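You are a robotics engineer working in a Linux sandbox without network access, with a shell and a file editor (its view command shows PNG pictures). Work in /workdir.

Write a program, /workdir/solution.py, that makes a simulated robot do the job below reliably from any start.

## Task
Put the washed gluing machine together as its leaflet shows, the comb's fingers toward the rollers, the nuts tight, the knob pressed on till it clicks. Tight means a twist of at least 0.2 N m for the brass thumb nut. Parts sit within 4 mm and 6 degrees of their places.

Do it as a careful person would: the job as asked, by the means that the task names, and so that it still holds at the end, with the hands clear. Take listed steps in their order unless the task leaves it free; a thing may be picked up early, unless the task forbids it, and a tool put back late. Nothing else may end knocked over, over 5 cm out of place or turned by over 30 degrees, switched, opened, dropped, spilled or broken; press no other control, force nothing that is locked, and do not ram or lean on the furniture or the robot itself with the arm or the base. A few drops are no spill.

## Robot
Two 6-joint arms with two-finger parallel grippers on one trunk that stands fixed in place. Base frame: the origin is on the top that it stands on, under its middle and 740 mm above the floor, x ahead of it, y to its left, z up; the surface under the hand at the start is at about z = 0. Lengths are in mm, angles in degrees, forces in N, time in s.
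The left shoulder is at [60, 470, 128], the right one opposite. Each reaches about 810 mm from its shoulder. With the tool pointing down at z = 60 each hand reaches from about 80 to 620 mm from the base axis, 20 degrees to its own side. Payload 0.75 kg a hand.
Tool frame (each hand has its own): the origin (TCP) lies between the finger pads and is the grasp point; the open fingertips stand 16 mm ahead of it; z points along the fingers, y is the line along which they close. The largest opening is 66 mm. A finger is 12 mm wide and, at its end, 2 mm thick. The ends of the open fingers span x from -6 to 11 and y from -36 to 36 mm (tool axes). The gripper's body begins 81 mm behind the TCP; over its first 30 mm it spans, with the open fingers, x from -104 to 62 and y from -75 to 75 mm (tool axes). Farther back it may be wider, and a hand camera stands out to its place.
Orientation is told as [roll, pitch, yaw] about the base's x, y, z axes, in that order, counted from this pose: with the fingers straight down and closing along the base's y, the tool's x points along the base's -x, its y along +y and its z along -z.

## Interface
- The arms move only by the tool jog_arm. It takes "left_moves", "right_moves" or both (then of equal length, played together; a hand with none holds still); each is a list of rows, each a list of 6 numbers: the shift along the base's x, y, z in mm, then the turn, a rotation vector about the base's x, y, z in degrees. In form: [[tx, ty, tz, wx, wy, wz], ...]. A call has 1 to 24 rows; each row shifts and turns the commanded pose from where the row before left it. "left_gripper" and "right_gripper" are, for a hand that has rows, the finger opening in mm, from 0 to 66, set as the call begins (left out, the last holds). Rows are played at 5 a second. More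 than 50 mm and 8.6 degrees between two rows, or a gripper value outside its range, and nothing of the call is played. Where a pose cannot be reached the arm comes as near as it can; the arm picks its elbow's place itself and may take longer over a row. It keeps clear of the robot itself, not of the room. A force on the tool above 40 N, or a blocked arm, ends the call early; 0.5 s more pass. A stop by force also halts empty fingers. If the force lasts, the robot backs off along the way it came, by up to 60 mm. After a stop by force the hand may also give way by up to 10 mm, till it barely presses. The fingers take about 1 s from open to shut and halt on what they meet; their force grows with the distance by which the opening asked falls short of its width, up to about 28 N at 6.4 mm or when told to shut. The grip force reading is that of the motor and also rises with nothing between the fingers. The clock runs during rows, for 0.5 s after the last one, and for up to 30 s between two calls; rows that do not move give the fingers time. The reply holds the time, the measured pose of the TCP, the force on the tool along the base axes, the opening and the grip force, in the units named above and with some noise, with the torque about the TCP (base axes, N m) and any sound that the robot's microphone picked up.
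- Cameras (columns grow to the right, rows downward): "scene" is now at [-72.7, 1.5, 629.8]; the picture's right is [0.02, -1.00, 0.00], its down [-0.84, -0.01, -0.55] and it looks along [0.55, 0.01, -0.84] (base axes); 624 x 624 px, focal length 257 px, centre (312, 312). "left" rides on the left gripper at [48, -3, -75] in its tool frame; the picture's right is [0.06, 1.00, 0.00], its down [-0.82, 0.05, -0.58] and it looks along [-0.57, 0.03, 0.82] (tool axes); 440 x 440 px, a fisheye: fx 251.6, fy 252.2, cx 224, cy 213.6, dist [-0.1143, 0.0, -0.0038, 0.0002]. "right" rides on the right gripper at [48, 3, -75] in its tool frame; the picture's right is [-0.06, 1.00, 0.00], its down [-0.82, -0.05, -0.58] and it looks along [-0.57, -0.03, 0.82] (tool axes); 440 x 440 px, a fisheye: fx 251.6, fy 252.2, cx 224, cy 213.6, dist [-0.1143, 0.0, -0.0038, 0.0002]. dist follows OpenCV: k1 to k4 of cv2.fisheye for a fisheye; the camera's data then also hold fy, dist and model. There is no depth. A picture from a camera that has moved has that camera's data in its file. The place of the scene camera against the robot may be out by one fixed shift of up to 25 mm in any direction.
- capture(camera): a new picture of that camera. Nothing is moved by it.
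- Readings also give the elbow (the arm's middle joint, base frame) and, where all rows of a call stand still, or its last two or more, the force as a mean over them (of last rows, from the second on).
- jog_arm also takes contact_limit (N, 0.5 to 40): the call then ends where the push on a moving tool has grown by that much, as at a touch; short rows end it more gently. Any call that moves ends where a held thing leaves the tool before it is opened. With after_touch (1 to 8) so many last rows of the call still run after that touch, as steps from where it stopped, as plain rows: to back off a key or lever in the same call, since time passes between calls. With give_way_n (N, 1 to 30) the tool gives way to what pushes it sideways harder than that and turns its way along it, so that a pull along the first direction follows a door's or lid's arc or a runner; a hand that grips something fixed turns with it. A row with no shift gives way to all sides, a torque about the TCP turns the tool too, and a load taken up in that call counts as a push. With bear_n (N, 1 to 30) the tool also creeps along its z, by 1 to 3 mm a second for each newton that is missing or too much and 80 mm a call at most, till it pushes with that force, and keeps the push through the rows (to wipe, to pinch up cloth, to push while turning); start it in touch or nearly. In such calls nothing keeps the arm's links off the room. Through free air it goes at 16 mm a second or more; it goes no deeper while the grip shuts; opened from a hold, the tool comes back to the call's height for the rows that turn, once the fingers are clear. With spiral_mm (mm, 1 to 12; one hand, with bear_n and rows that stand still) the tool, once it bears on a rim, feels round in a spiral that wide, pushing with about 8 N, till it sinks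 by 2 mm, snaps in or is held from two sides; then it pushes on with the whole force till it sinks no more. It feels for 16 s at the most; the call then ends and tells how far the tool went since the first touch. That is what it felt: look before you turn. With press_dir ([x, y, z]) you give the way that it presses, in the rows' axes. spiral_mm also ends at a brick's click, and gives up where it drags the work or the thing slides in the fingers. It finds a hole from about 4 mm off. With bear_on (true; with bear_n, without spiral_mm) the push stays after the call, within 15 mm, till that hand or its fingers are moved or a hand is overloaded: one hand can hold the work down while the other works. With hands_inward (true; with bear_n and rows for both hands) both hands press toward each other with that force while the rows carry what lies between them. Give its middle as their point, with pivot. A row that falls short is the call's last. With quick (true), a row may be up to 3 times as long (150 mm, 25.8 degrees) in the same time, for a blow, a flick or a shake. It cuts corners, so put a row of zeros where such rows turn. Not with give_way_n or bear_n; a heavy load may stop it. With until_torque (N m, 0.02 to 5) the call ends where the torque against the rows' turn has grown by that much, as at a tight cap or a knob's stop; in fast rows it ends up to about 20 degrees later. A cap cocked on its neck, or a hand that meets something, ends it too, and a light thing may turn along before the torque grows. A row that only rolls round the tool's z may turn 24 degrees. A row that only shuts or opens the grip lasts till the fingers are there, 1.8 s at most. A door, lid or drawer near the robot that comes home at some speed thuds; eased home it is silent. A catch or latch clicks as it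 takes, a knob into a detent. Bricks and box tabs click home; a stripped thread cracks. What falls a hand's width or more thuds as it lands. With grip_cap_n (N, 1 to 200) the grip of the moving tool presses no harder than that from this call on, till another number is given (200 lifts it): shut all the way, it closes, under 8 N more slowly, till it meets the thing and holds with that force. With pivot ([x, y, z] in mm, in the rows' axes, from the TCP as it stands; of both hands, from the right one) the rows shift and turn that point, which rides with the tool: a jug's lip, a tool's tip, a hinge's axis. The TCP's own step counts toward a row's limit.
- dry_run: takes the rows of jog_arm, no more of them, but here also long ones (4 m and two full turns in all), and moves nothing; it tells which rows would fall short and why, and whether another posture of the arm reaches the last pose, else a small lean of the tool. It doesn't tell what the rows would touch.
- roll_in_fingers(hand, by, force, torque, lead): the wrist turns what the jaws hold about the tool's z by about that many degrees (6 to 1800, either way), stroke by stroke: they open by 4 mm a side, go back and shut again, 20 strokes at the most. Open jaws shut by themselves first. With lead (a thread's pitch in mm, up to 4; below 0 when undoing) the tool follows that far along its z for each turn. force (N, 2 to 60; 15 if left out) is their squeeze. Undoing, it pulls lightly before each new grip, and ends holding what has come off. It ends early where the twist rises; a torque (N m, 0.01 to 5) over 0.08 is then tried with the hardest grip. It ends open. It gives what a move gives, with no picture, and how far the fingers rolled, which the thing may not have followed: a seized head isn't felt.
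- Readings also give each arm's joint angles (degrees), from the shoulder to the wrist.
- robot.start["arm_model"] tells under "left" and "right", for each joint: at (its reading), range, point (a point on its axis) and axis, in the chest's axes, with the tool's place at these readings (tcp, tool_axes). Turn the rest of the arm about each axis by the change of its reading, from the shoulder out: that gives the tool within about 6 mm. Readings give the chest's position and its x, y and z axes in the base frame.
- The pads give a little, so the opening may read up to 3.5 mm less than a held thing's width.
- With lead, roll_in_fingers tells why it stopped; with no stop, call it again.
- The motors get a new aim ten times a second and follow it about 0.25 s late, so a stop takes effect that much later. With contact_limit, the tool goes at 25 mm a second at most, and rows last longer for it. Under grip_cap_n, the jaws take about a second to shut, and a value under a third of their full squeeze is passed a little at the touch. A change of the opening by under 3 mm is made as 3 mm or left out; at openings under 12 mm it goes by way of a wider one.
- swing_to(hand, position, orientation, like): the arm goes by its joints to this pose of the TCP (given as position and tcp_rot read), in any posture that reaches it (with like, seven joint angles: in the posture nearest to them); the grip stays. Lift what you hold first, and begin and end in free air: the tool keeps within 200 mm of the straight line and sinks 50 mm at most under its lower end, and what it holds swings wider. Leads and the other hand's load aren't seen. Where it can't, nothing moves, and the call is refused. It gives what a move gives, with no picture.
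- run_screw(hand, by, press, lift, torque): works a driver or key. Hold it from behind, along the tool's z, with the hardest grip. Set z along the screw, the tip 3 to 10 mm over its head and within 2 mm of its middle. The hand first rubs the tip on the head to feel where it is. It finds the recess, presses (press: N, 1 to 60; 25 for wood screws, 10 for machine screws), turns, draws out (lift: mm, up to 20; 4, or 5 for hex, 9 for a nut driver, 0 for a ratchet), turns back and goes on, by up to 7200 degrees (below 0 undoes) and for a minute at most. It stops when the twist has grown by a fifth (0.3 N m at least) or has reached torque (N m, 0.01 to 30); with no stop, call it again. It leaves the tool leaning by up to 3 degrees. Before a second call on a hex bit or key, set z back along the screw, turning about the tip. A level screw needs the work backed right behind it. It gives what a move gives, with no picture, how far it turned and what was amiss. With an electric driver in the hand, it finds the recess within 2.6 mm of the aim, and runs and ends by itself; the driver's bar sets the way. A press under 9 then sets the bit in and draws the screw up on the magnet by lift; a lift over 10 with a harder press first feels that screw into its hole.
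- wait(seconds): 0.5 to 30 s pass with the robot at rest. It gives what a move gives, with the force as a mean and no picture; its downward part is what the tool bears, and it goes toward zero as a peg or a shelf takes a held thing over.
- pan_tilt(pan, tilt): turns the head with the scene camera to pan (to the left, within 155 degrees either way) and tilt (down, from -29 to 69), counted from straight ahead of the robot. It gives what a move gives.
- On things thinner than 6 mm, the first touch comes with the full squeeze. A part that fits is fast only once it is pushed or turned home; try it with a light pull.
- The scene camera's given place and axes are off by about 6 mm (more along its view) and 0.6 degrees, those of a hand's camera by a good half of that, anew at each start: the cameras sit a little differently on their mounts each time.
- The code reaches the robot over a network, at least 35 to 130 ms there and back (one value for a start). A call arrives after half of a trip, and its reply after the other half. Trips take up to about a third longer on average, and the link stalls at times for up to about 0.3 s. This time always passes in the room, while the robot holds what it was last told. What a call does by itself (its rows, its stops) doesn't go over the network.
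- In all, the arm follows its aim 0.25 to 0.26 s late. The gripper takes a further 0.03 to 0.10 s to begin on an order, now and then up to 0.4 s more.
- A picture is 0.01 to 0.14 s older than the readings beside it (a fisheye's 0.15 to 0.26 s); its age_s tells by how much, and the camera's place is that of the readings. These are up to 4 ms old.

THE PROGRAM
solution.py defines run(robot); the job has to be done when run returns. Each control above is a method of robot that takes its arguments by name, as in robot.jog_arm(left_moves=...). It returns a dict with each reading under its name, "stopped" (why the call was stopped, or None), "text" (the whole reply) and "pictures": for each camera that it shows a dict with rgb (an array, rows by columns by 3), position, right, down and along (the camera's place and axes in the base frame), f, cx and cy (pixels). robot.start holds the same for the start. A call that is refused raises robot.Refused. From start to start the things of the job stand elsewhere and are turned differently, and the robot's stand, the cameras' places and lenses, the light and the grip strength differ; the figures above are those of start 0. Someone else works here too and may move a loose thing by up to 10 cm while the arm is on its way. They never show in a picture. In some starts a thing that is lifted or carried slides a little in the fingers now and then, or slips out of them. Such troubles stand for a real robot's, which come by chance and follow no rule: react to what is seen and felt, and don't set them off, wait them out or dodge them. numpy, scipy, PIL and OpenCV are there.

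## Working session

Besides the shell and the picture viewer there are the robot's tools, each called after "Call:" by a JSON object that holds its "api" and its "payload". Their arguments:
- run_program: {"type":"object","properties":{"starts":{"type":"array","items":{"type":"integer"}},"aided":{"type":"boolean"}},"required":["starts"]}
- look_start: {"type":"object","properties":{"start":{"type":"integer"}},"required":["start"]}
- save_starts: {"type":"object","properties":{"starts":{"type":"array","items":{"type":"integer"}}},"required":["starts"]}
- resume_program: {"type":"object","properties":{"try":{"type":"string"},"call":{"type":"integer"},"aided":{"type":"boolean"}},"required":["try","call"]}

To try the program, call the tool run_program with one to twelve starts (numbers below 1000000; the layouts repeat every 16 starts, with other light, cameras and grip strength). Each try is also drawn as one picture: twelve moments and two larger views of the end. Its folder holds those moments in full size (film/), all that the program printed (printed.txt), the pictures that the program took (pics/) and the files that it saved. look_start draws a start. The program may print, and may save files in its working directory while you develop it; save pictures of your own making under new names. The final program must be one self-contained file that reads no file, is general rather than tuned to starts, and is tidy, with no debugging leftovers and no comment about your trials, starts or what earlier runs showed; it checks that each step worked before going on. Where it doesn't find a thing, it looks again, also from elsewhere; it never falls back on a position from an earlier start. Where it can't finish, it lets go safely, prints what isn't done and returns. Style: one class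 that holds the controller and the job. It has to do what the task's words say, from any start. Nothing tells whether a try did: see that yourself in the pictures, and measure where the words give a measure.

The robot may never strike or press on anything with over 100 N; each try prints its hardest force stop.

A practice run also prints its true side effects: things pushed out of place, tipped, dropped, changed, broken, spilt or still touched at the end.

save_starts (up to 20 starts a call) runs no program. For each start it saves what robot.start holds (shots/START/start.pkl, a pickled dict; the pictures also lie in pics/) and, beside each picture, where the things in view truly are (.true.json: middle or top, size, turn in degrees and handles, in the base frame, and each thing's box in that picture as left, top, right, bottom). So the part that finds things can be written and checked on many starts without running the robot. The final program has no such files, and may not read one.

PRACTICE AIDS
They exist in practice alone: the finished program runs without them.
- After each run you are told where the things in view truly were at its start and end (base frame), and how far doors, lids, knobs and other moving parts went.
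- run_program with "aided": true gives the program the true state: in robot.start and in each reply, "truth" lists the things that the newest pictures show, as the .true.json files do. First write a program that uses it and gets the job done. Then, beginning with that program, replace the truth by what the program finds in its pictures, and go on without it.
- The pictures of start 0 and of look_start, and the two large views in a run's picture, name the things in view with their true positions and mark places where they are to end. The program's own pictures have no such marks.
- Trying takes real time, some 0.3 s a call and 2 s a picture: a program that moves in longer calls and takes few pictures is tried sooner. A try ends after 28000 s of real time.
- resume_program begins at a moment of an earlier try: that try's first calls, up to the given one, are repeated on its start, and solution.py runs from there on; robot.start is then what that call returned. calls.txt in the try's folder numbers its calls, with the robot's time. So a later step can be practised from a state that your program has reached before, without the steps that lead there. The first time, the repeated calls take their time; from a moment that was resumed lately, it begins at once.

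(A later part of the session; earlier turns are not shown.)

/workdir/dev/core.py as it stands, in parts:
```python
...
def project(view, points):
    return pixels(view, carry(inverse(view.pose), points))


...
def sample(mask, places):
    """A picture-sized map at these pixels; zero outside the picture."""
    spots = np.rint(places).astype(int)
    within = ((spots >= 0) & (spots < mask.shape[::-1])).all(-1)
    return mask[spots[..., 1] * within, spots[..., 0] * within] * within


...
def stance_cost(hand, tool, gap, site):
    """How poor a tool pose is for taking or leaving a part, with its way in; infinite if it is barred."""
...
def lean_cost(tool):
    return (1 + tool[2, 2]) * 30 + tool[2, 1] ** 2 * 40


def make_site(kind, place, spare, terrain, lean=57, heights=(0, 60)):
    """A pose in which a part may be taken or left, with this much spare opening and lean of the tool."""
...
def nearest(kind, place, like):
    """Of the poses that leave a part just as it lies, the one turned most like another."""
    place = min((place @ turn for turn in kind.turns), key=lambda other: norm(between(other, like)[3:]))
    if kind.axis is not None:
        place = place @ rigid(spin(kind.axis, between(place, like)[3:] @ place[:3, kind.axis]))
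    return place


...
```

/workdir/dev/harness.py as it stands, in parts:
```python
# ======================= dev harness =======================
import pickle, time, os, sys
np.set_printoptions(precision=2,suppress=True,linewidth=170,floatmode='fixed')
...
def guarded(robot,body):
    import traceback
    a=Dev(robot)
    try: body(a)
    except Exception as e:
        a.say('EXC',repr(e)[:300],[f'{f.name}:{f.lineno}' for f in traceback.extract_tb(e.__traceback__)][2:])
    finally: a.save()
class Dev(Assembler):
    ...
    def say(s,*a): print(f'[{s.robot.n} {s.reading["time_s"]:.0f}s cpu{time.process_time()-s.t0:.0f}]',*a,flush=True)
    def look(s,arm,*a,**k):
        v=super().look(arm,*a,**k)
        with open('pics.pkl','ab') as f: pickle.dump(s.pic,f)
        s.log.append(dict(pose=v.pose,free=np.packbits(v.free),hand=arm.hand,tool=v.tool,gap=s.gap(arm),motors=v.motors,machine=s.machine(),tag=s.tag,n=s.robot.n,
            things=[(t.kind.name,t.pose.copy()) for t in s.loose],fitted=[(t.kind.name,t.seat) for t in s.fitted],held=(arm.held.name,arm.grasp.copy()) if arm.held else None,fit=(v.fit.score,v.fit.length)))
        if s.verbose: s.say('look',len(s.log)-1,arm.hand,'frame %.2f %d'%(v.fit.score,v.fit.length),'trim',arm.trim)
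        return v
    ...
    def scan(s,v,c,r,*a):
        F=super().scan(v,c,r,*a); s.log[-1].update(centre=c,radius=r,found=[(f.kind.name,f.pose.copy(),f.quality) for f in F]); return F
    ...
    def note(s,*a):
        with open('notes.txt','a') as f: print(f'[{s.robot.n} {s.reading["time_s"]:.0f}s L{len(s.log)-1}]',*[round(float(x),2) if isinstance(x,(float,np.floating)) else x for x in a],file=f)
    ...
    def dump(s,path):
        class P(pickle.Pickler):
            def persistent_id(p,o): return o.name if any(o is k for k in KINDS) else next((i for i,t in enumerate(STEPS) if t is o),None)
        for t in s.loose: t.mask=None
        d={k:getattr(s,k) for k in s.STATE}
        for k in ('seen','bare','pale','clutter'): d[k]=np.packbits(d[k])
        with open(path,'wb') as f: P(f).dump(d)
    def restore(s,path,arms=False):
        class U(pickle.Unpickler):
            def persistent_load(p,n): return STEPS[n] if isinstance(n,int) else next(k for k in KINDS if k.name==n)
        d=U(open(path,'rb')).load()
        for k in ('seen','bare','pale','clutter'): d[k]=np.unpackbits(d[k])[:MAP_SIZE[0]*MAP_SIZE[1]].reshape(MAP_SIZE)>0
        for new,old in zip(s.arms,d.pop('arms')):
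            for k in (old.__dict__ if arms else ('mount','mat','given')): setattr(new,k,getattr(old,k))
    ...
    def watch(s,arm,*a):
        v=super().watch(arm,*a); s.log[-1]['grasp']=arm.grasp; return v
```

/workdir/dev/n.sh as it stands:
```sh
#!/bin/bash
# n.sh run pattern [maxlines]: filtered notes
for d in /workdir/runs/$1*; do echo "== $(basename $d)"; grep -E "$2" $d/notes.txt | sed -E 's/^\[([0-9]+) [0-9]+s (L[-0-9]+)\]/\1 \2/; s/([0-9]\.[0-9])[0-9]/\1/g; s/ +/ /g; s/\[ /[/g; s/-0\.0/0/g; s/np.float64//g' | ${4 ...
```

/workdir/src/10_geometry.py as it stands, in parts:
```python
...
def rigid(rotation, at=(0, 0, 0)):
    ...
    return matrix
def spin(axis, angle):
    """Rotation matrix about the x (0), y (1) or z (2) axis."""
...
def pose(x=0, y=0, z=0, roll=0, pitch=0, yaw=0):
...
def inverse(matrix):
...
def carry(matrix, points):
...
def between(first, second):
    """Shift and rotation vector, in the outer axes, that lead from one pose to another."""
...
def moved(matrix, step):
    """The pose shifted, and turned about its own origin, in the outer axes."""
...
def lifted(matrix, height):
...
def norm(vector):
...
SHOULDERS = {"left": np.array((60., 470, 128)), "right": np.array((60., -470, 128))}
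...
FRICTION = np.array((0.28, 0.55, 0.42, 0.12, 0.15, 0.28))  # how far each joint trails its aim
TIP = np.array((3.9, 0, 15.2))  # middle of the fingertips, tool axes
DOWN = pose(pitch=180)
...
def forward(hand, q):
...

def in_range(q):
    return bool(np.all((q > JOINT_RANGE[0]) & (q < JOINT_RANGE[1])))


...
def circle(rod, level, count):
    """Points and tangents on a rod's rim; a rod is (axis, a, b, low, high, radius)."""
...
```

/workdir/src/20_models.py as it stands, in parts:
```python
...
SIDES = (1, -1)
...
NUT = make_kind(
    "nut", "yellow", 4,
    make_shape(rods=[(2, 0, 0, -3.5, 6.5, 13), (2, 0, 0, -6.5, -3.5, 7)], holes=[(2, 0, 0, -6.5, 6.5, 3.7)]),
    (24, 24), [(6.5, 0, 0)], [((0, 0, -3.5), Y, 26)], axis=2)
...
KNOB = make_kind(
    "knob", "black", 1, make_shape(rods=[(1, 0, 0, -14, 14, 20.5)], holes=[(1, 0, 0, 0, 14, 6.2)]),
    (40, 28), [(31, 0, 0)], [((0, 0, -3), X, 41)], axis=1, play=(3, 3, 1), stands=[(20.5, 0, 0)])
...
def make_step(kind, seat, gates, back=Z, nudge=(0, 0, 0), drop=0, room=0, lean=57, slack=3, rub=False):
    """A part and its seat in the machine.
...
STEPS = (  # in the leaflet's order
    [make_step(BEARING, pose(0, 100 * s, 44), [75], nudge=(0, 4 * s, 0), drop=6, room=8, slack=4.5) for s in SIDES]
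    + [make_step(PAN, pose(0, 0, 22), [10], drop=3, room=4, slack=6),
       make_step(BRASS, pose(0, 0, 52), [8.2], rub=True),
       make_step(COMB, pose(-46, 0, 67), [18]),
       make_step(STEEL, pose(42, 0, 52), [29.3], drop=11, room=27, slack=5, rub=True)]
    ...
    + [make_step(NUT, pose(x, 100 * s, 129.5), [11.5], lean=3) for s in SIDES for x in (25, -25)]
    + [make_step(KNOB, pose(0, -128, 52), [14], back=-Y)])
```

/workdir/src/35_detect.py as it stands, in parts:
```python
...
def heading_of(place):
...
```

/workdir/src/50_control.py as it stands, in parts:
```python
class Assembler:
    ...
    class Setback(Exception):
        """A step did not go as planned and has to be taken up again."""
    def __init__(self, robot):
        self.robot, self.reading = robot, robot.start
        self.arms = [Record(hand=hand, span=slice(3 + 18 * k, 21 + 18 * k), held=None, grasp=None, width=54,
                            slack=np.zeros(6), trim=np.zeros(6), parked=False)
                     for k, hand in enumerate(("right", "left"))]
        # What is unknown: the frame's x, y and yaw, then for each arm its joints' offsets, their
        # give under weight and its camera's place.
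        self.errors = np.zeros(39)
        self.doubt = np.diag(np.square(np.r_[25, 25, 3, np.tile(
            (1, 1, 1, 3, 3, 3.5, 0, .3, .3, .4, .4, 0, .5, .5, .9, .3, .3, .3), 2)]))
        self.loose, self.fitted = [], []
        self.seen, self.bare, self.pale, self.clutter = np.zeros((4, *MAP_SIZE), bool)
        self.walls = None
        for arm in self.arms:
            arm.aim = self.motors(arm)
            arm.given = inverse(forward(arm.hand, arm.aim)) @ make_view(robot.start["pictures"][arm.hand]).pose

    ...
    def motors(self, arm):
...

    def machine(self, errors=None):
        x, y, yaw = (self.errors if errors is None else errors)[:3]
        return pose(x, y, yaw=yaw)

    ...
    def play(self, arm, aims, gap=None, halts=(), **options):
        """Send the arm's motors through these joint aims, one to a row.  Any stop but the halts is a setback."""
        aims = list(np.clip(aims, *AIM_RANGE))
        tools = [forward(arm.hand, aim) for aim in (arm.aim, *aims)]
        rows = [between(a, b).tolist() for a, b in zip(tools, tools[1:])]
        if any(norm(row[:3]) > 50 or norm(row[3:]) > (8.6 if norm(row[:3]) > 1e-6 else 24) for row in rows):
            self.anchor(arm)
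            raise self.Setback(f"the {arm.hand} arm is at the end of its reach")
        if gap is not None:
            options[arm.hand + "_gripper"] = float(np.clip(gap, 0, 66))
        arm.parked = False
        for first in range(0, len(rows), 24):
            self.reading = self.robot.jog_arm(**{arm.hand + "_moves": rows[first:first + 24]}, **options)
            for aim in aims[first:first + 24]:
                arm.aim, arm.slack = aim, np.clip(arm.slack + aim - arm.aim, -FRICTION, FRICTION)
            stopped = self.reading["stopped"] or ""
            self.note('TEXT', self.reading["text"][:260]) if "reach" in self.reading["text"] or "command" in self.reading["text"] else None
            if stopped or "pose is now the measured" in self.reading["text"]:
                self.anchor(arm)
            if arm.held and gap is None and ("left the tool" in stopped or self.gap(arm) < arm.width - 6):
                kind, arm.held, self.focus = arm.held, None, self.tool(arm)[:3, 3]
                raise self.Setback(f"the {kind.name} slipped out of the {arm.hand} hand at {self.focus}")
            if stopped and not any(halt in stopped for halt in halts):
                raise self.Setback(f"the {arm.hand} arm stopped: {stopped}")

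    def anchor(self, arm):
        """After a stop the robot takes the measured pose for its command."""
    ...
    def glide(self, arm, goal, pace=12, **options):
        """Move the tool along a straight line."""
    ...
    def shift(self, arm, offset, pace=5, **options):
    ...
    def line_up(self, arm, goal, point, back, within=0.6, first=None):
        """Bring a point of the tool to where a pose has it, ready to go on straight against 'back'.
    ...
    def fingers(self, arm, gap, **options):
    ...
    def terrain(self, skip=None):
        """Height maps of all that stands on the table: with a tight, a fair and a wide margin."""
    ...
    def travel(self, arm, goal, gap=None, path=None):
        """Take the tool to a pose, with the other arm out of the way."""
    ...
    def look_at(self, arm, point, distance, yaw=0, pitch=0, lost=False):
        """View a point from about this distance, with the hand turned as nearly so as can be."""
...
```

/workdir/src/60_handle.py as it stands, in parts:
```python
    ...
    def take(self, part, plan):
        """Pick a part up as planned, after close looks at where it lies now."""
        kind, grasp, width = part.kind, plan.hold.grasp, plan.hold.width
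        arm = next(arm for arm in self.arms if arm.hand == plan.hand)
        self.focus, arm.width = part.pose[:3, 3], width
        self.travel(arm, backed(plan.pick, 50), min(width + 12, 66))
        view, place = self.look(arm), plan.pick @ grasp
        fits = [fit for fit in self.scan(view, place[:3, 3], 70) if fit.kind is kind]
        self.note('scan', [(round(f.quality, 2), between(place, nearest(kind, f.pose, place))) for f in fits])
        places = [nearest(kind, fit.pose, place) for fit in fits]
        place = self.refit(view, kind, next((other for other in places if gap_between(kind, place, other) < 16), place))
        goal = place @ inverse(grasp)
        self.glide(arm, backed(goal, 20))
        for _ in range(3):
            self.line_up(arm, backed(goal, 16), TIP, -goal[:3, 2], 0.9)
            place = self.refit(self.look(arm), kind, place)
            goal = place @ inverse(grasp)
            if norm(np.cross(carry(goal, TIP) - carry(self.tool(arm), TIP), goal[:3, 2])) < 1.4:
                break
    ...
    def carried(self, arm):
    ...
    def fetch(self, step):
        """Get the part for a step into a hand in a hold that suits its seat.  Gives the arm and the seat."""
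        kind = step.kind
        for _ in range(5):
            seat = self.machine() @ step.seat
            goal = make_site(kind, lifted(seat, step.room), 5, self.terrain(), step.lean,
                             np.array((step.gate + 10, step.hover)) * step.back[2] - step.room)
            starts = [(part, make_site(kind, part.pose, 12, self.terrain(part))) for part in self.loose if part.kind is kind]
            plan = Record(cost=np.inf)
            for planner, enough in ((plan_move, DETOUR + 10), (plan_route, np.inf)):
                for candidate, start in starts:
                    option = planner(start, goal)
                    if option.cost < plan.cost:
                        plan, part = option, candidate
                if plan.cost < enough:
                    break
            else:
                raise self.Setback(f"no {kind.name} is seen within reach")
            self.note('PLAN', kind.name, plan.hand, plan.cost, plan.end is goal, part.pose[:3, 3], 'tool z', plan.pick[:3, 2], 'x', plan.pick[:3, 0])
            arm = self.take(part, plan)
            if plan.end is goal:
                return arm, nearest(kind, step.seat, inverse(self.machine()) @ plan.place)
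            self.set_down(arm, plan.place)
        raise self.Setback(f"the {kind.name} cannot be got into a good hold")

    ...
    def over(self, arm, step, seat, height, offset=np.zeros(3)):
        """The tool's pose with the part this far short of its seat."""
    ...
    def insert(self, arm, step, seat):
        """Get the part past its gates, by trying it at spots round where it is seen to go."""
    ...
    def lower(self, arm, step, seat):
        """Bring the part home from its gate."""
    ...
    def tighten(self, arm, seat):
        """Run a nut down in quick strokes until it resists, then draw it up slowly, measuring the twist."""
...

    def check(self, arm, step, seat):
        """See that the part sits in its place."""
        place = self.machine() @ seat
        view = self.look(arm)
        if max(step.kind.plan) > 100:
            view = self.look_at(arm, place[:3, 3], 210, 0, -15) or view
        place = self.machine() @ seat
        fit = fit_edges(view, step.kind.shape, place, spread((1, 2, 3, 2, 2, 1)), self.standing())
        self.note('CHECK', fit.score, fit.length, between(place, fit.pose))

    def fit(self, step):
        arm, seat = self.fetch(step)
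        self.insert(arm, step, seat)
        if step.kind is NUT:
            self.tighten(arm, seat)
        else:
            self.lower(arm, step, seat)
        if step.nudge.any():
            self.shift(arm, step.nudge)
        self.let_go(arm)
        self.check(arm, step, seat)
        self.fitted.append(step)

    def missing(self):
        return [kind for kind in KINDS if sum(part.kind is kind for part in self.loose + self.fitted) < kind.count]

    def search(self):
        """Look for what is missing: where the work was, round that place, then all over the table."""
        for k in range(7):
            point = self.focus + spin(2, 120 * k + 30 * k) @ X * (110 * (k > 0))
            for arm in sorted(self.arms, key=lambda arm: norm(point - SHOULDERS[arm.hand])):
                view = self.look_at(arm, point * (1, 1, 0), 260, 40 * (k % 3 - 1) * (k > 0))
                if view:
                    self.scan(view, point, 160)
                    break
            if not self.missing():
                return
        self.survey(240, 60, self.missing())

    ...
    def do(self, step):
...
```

```bash
cd /workdir && python - <<'EOF'
p='src/10_geometry.py'; s=open(p).read()
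s=s.replace("TIP = np.array","SOFTNESS = np.array((0.72, 0.22, 0.22, 0.75, 0.5, 0.6))  # and how far it gives, per N m\nTIP = np.array",1)
s=s.replace('''def in_range(q):''','''def giving(hand, q, point, force):
    """How far beyond these joint angles the aims must lie for a point of the tool to push with a force."""
    levers = [carry(forward(hand, q + step), point) - carry(forward(hand, q), point) for step in 0.01 * np.eye(6)]
    return SOFTNESS * (np.array(levers) @ force) / math.radians(0.01) / 1000


def in_range(q):''')
open(p,'w').write(s)

p='src/20_models.py'; s=open(p).read()
s=s.replace("make_step(KNOB, pose(0, -128, 52), [14], back=-Y)","make_step(KNOB, pose(0, -127, 52), [15], back=-Y, room=-16)")
open(p,'w').write(s)

p='src/60_handle.py'; s=open(p).read()
s=s.replace("goal = make_site(kind, lifted(seat, step.room), 5, self.terrain(), step.lean,\n                             np.array((step.gate + 10, step.hover)) * step.back[2] - step.room)",
"goal = make_site(kind, moved(seat, np.r_[step.room * step.back, 0, 0, 0]), 5, self.terrain(), step.lean,\n                             (np.array((step.gate + 10, step.hover)) - step.room) * step.back[2])")
s=s.replace('''            seat = self.machine() @ step.seat
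            goal =''','''            if kind is KNOB:
                self.find_bore()
            seat = self.machine() @ step.seat
            goal =''')
s=s.replace('''        places = [nearest(kind, fit.pose, place) for fit in fits]
''','''        places = [nearest(kind, fit.pose @ pose(yaw=yaw), place) for fit in fits for yaw in (0, 180 * (kind is KNOB))]
''')
s=s.replace('''    def check(self''','''    def find_bore(self):
        """Look at an end of the knob, whose outline doesn't tell which of them has the bore."""
        for part in [part for part in self.loose if part.kind is KNOB]:
            for arm, side in itertools.product(self.by_distance(part.pose[:3, 3]), SIDES):
                view = self.look_at(arm, part.pose[:3, 3], 150, heading_of(part.pose) + 90 * side, -20)
                fits = [fit for fit in self.scan(view, part.pose[:3, 3], 70) if fit.kind is KNOB] if view else []
                if view and not fits:
                    raise self.Setback("the knob does not lie where it was seen")
                if fits and (end := bored_end(view, fits[0].pose)):
                    fits[0].pose = fits[0].pose @ pose(yaw=90 - 90 * end)
                    self.loose = [other for other in self.loose if other.kind is not KNOB] + fits[:1]
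                    self.note('BORE', end, fits[0].pose[:3, 1])
                    return
        raise self.Setback("the knob's bore is not seen")

    def feel_on(self, arm, step, seat):
        """Set the knob against the shaft's end and feel round for the bore."""
        self.travel(arm, self.over(arm, step, seat, step.hover))
        self.watch(arm)
        self.glide(arm, self.over(arm, step, seat, step.gate + 9))
        for k in range(5):
            self.watch(arm)
            offset = spin(1, 90 * k) @ Z * 1.5 * (k > 0)
            self.line_up(arm, self.over(arm, step, seat, step.gate + 3, offset), carry(arm.grasp, 14 * Y), step.back)
            self.play(arm, [arm.aim] * 3, halts=("stopped",), bear_n=12, spiral_mm=4, press_dir=(-step.back).tolist())
            self.anchor(arm)
            text = self.reading["text"]
            self.watch(arm)
            miss = between(self.machine() @ seat, self.carried(arm))[:3]
            self.note('FEEL', miss, text[text.find('the right tool went'):][:200])
            if miss @ step.back < step.gate - 5 and norm(np.cross(miss, step.back)) < 4:
                return
            self.shift(arm, step.back * (step.gate + 12 - miss @ step.back))
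        raise self.Setback("the knob does not go on the shaft")

    def press_home(self, step):
        """Push on the knob's face with the shut fingertips, harder and harder until it clicks."""
        corner, face = np.array((8.7, 0, TIP[2])), (self.machine() @ step.seat)[:3, 3] + 14 * step.back
        site = Record(terrain=self.terrain(), heights=(0, 0), twist=200)
        options = [(stance_cost(arm.hand, tool, 0, site) - 1.1 * lean_cost(tool), arm, tool) for arm in self.arms
                   for lean in (30, 40, 50, 60) for rotation in [(pose(roll=lean, yaw=0) @ pose(yaw=-90) @ DOWN)[:3, :3]]
                   for tool in [rigid(rotation, face + 14 * step.back - rotation @ corner)]]
        cost, arm, tool = min(options, key=lambda option: option[0])
        if cost == np.inf:
            raise self.Setback("there is no room to press the knob")
        self.note('PRESS', arm.hand, tool[:3, 2], [round(o[0], 1) for o in options])
        self.travel(arm, moved(tool, np.r_[15 * step.back, 0, 0, 0]), 20)
        self.look(arm)
        self.fingers(arm, 0)
        self.line_up(arm, tool, corner, step.back, 1)
        self.shift(arm, -17 * step.back, 4)
        touch = arm.aim
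        for force in (8, 14, 19, 24, 28, 32):
            aim = touch + giving(arm.hand, self.motors(arm), corner, -force * step.back)
            self.play(arm, list(np.linspace(arm.aim, aim, 5)[1:]) + [aim] * 2)
            self.note('push', force, self.reading[arm.hand + '_contact_force'], carry(self.tool(arm), corner) - face, self.clicks)
            if self.clicks:
                break
        self.play(arm, list(np.linspace(arm.aim, touch, 8)[1:]))
        self.shift(arm, 30 * step.back, 8)
        self.fingers(arm, 50)
        self.look(arm)

    def check(self''')
s=s.replace('''        self.insert(arm, step, seat)
        if step.kind is NUT:
            self.tighten(arm, seat)
        else:
            self.lower(arm, step, seat)
''','''        self.clicks = 0
        if step.kind is KNOB:
            self.feel_on(arm, step, seat)
        else:
            self.insert(arm, step, seat)
            self.tighten(arm, seat) if step.kind is NUT else self.lower(arm, step, seat)
''')
s=s.replace('''        self.fitted.append(step)
''','''        self.fitted.append(step)
        if step.kind is KNOB and not self.clicks:
            self.press_home(step)
''')
s=s.replace('''for arm in sorted(self.arms, key=lambda arm: norm(point - SHOULDERS[arm.hand])):''','for arm in self.by_distance(point):')
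open(p,'w').write(s)

p='src/50_control.py'; s=open(p).read()
s=s.replace('''    def machine(self''','''    def by_distance(self, point):
        return sorted(self.arms, key=lambda arm: norm(point - SHOULDERS[arm.hand]))

    def machine(self''')
s=s.replace('''            stopped = self.reading["stopped"] or ""
''','''            stopped = self.reading["stopped"] or ""
            self.clicks += "click" in self.reading["text"]
            self.note('SOUND', [l for l in self.reading["text"].split("\\n") if re.search("click|thud|sound|heard|crack", l)], [k for k in self.reading if not k.startswith(("left", "right"))]) if re.search("click|thud|sound|heard|crack", self.reading["text"]) else None
''')
s=s.replace("        self.walls = None\n","        self.walls, self.clicks = None, 0\n")
open(p,'w').write(s)

p='src/35_detect.py'; s=open(p).read()
s+='''

def bored_end(view, place):
    """Which end (1 or -1) of a knob's outline has the bore, by the face in view; None if neither shows."""
    eye = carry(inverse(place), view.pose[:3, 3])
    if abs(eye[1]) - 14 < 0.2 * norm(eye):
        return None
    end = np.sign(eye[1])
    hub, rim = (np.median(sample(view.rgb.sum(2) + 10, project(view, carry(place, np.vstack(
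        [circle((1, 0, 0, 0, 0, radius), 14 * end, 16)[0] for radius in radii]))))) for radii in ((1, 2.5, 4), (9, 12, 15)))
    return end if hub < 0.8 * rim else -end
'''
open(p,'w').write(s)
EOF
sed -i 's/^import pickle, time, os, sys/import pickle, time, os, sys, re/' dev/harness.py
cat > dev/e_end.py <<'EOF'
def body(a):
    S=os.getcwd().split('start')[-1]
    a.restore(f'/workdir/runs/022_start{S}/ck13.pkl',arms=True); a.fitted=list(STEPS[:13])
    for arm in a.arms: arm.width=18
    for k,step in list(enumerate(STEPS))[13:]:
        a.tag=step.kind.name; a.note('=====',k,step.kind.name)
        a.do(step); a.dump(f'ck{k+1}.pkl'); a.note('DONE',k+1,'call',a.robot.n)
    a.robot.capture(camera='scene'); a.say('done')
def run(robot): guarded(robot,body)
EOF
dev/build.sh e_end.py
```

```text
1731 solution.py
```

Call:
{"api": "resume_program", "payload": {"try": "022_start19", "call": 448}}

```text
start 19: the program ran to its end; ended at 1848 s after 517 calls; force stops 2, the hardest at 40 N; side effects: none; picture: runs/034_start19/film.png
truly, at the start (base frame, mm): 
truly, at the end (base frame, mm): glue pan middle [301.0, -49.0, 22.0], turned 90.0 degrees; bronze half bearing middle [300.0, -150.0, 44.0], turned 90.0 degrees; white spacer block middle [300.0, -150.0, 73.0], turned 90.0 degrees; bronze half bearing middle [300.0, -150.0, 102.0], turned -90.0 degrees; black cap bar middle [300.0, -151.0, 117.0], turned 90.0 degrees; bronze half bearing middle [300.0, 50.0, 44.0], turned 90.0 degrees; white spacer block middle [300.0, 50.0, 73.0], turned -90.0 degrees; bronze half bearing middle [300.0, 50.0, 102.0], turned 90.0 degrees; black cap bar middle [300.0, 50.0, 117.0], turned 90.0 degrees; brass glue roller middle [300.0, -58.0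, 52.0], turned -180.0 degrees; rubber feed roller middle [300.0, -50.0, 94.0], turned 0.0 degrees; steel metering roller middle [342.0, -49.0, 52.0], turned 0.0 degrees; pick-off comb middle [263.0, -50.0, 67.0], turned -90.0 degrees; brass thumb nut middle [275.0, -150.0, 130.0], turned -60.0 degrees; brass thumb nut middle [325.0, 50.0, 130.0], turned 176.0 degrees; brass thumb nut middle [275.0, 50.0, 130.0], turned -99.0 degrees
[108 1005s cpu10] Setback: the right arm stopped: stopped in row 1 (right hand): the force on the tool passed its limit at 40 N (the readings are from after the stop); the commanded pose is now the measured one
[248 1244s cpu24] Setback: the right arm stopped: stopped in row 1 (right hand): the force on the tool passed its limit at 40 N (the readings are from after the stop); the commanded pose is now the measured one
[477 1610s cpu68] Setback: no knob is seen within reach
[485 1657s cpu99] Setback: no knob is seen within reach
[493 1705s cpu132] Setback: no knob is seen within reach
[501 1753s cpu164] Setback: no knob is seen within reach
[509 1800s cpu196] Setback: no knob is seen within reach
[517 1848s cpu229] Setback: no knob is seen within reach
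[517 1848s cpu229] EXC RuntimeError('gave up') ['do:1654']
```

```bash
cd /workdir; dev/n.sh 034 "PECK|TWIST|CHECK|PLAN|DONE|BORE|FEEL|SOUND|TEXT" 60 | sed -E 's/tool z.*//; s/\[0 0 0\] //; s/\[0.0 0.0 0.0\] //'; grep TWIST runs/034_start19/notes.txt; grep -E "^\[(9[0-9]|10[0-9]) " runs/034_start19/notes.txt | cut -c1-150
```

```text
== 034_start19
3 L-1 PLAN nut left 10.5 True [104.3 -108.5 5.6] 
26 L5 PECK False [-1.0 0.0 6.9 -0.2 -0.3 0.4] short -4.4 [0.1, -0.3, 11.5]
91 L12 TEXT time_s: 976.5
95 L12 TWIST 7 0.0 [-0.3 0.1 0.1 0.6 0.5]
98 L13 CHECK 0.7 87.4 [0.0 -0.3 -2.2 0.5 0.2 0]
98 L13 DONE 14 call 98
98 L13 PLAN nut right 19.2 False [257.4 -420.4 5.9] 
108 L15 TEXT time_s: 1004.7
112 L16 PLAN nut right 20.0 False [397.0 -212.0 5.6] 
131 L21 PLAN nut left 3.5 True [152.1 -1.6 2.1] 
156 L28 PECK False [0.1 -0.9 4.1 2.1 1.3 0] short -6.7 [0.8, 0.2, 7.5]
221 L35 TEXT time_s: 1212.2
235 L35 TWIST 7 0.0 [-0.1 0.1 0.1 0.1 0.2 0.3 0.3 0.3 0.1 0.2 0.3 0.2 0.1 0.0 0.1]
238 L36 CHECK 0.5 101.7 [0.0 -0.4 -1.1 0.6 0.6 0]
238 L36 DONE 15 call 238
238 L36 PLAN nut right 3.5 True [259.0 -423.3 5.2] 
248 L38 TEXT time_s: 1244.1
252 L39 PLAN nut right 3.5 True [260.3 -425.1 5.3] 
272 L46 PECK False [0.4 0.8 2.9 1.7 -1.2 0.3] short -8.0 [1.0, 2.8, 4.0]
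339 L53 TEXT time_s: 1398.7
353 L53 TWIST 7 0.0 [-0.2 0.3 0.4 0.3 0.2 0.1 0.0 0.3 0.4 0.3 0.1 0.2 0.3 0.2 0.0]
356 L54 CHECK 0.7 90.2 [0.2 0.6 -2.3 0.1 -0.8 0.0]
356 L54 DONE 16 call 356
356 L54 PLAN nut right 27.1 False [306.4 -197.2 5.8] 
376 L59 PLAN nut right 3.2 True [142.2 -61.7 4.1] 
396 L66 PECK False [-0.6 0.6 5.2 -3.6 -0.4 -0.2] short -5.4 [-1.5, -1.0, 5.4]
460 L73 TEXT time_s: 1593.6
472 L73 TWIST 7 0.0 [-0.2 0.3 0.3 0.3 0.3 0.1 0.2 0.3 0.2 0.0 0.1 0.3 0.6]
475 L74 CHECK 0.6 101.5 [0.1 0.4 -0.7 1.0 0.3 0]
475 L74 DONE 17 call 475
477 L75 BORE 1.0 [-0.3 0.9 0]
485 L77 BORE 1.0 [-0.4 0.8 0]
493 L79 BORE 1.0 [-0.3 0.9 0]
501 L81 BORE 1.0 [-0.4 0.8 0]
509 L83 BORE 1.0 [-0.3 0.9 0]
517 L85 BORE 1.0 [-0.2 0.9 0]
[95 980s L12] TWIST 7 0.08 [-0.36  0.12  0.17  0.64  0.58]
[235 1224s L35] TWIST 7 0.09 [-0.10  0.10  0.14  0.19  0.28  0.31  0.33  0.32  0.12  0.23  0.30  0.28  0.19  0.06  0.13]
[353 1410s L53] TWIST 7 0.07 [-0.28  0.39  0.41  0.32  0.20  0.15  0.05  0.30  0.40  0.32  0.16  0.22  0.34  0.22  0.01]
[472 1603s L73] TWIST 7 0.07 [-0.29  0.32  0.39  0.39  0.34  0.15  0.20  0.30  0.26  0.09  0.19  0.39  0.64]
[91 976s L12] TEXT time_s: 976.5
[95 980s L12] TWIST 7 0.08 [-0.36  0.12  0.17  0.64  0.58]
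[98 983s L13] CHECK 0.72 87.46 [ 0.08 -0.32 -2.27  0.53  0.22 -0.00]
[98 983s L13] DONE 14 call 98
[98 983s L13] ===== 14 nut
[98 983s L13] PLAN nut right 19.22 False [ 257.47 -420.43    5.92] tool z [-0.00 -0.00 -1.00] x [-0.87 -0.50  0.00]
[101 995s L14] scan [(np.float64(1.52), array([ 0.98,  0.83, -4.03,  0.07,  0.05, -0.00]))]
[101 995s L14] refit 0.69 [ 0.51  0.23 -1.61  0.16 -0.09 -0.01]
[104 1002s L14] line_up 2 [-0.11  0.70  0.51] [ 0.25 -0.14 -0.17]
[105 1002s L15] refit 0.57 [-0.06  0.01  1.76  0.37 -0.89 -0.07]
[107 1004s L15] miss [ 0.16 -1.57 -2.07  0.21  1.25  0.03]
[108 1005s L15] TEXT time_s: 1004.7
```

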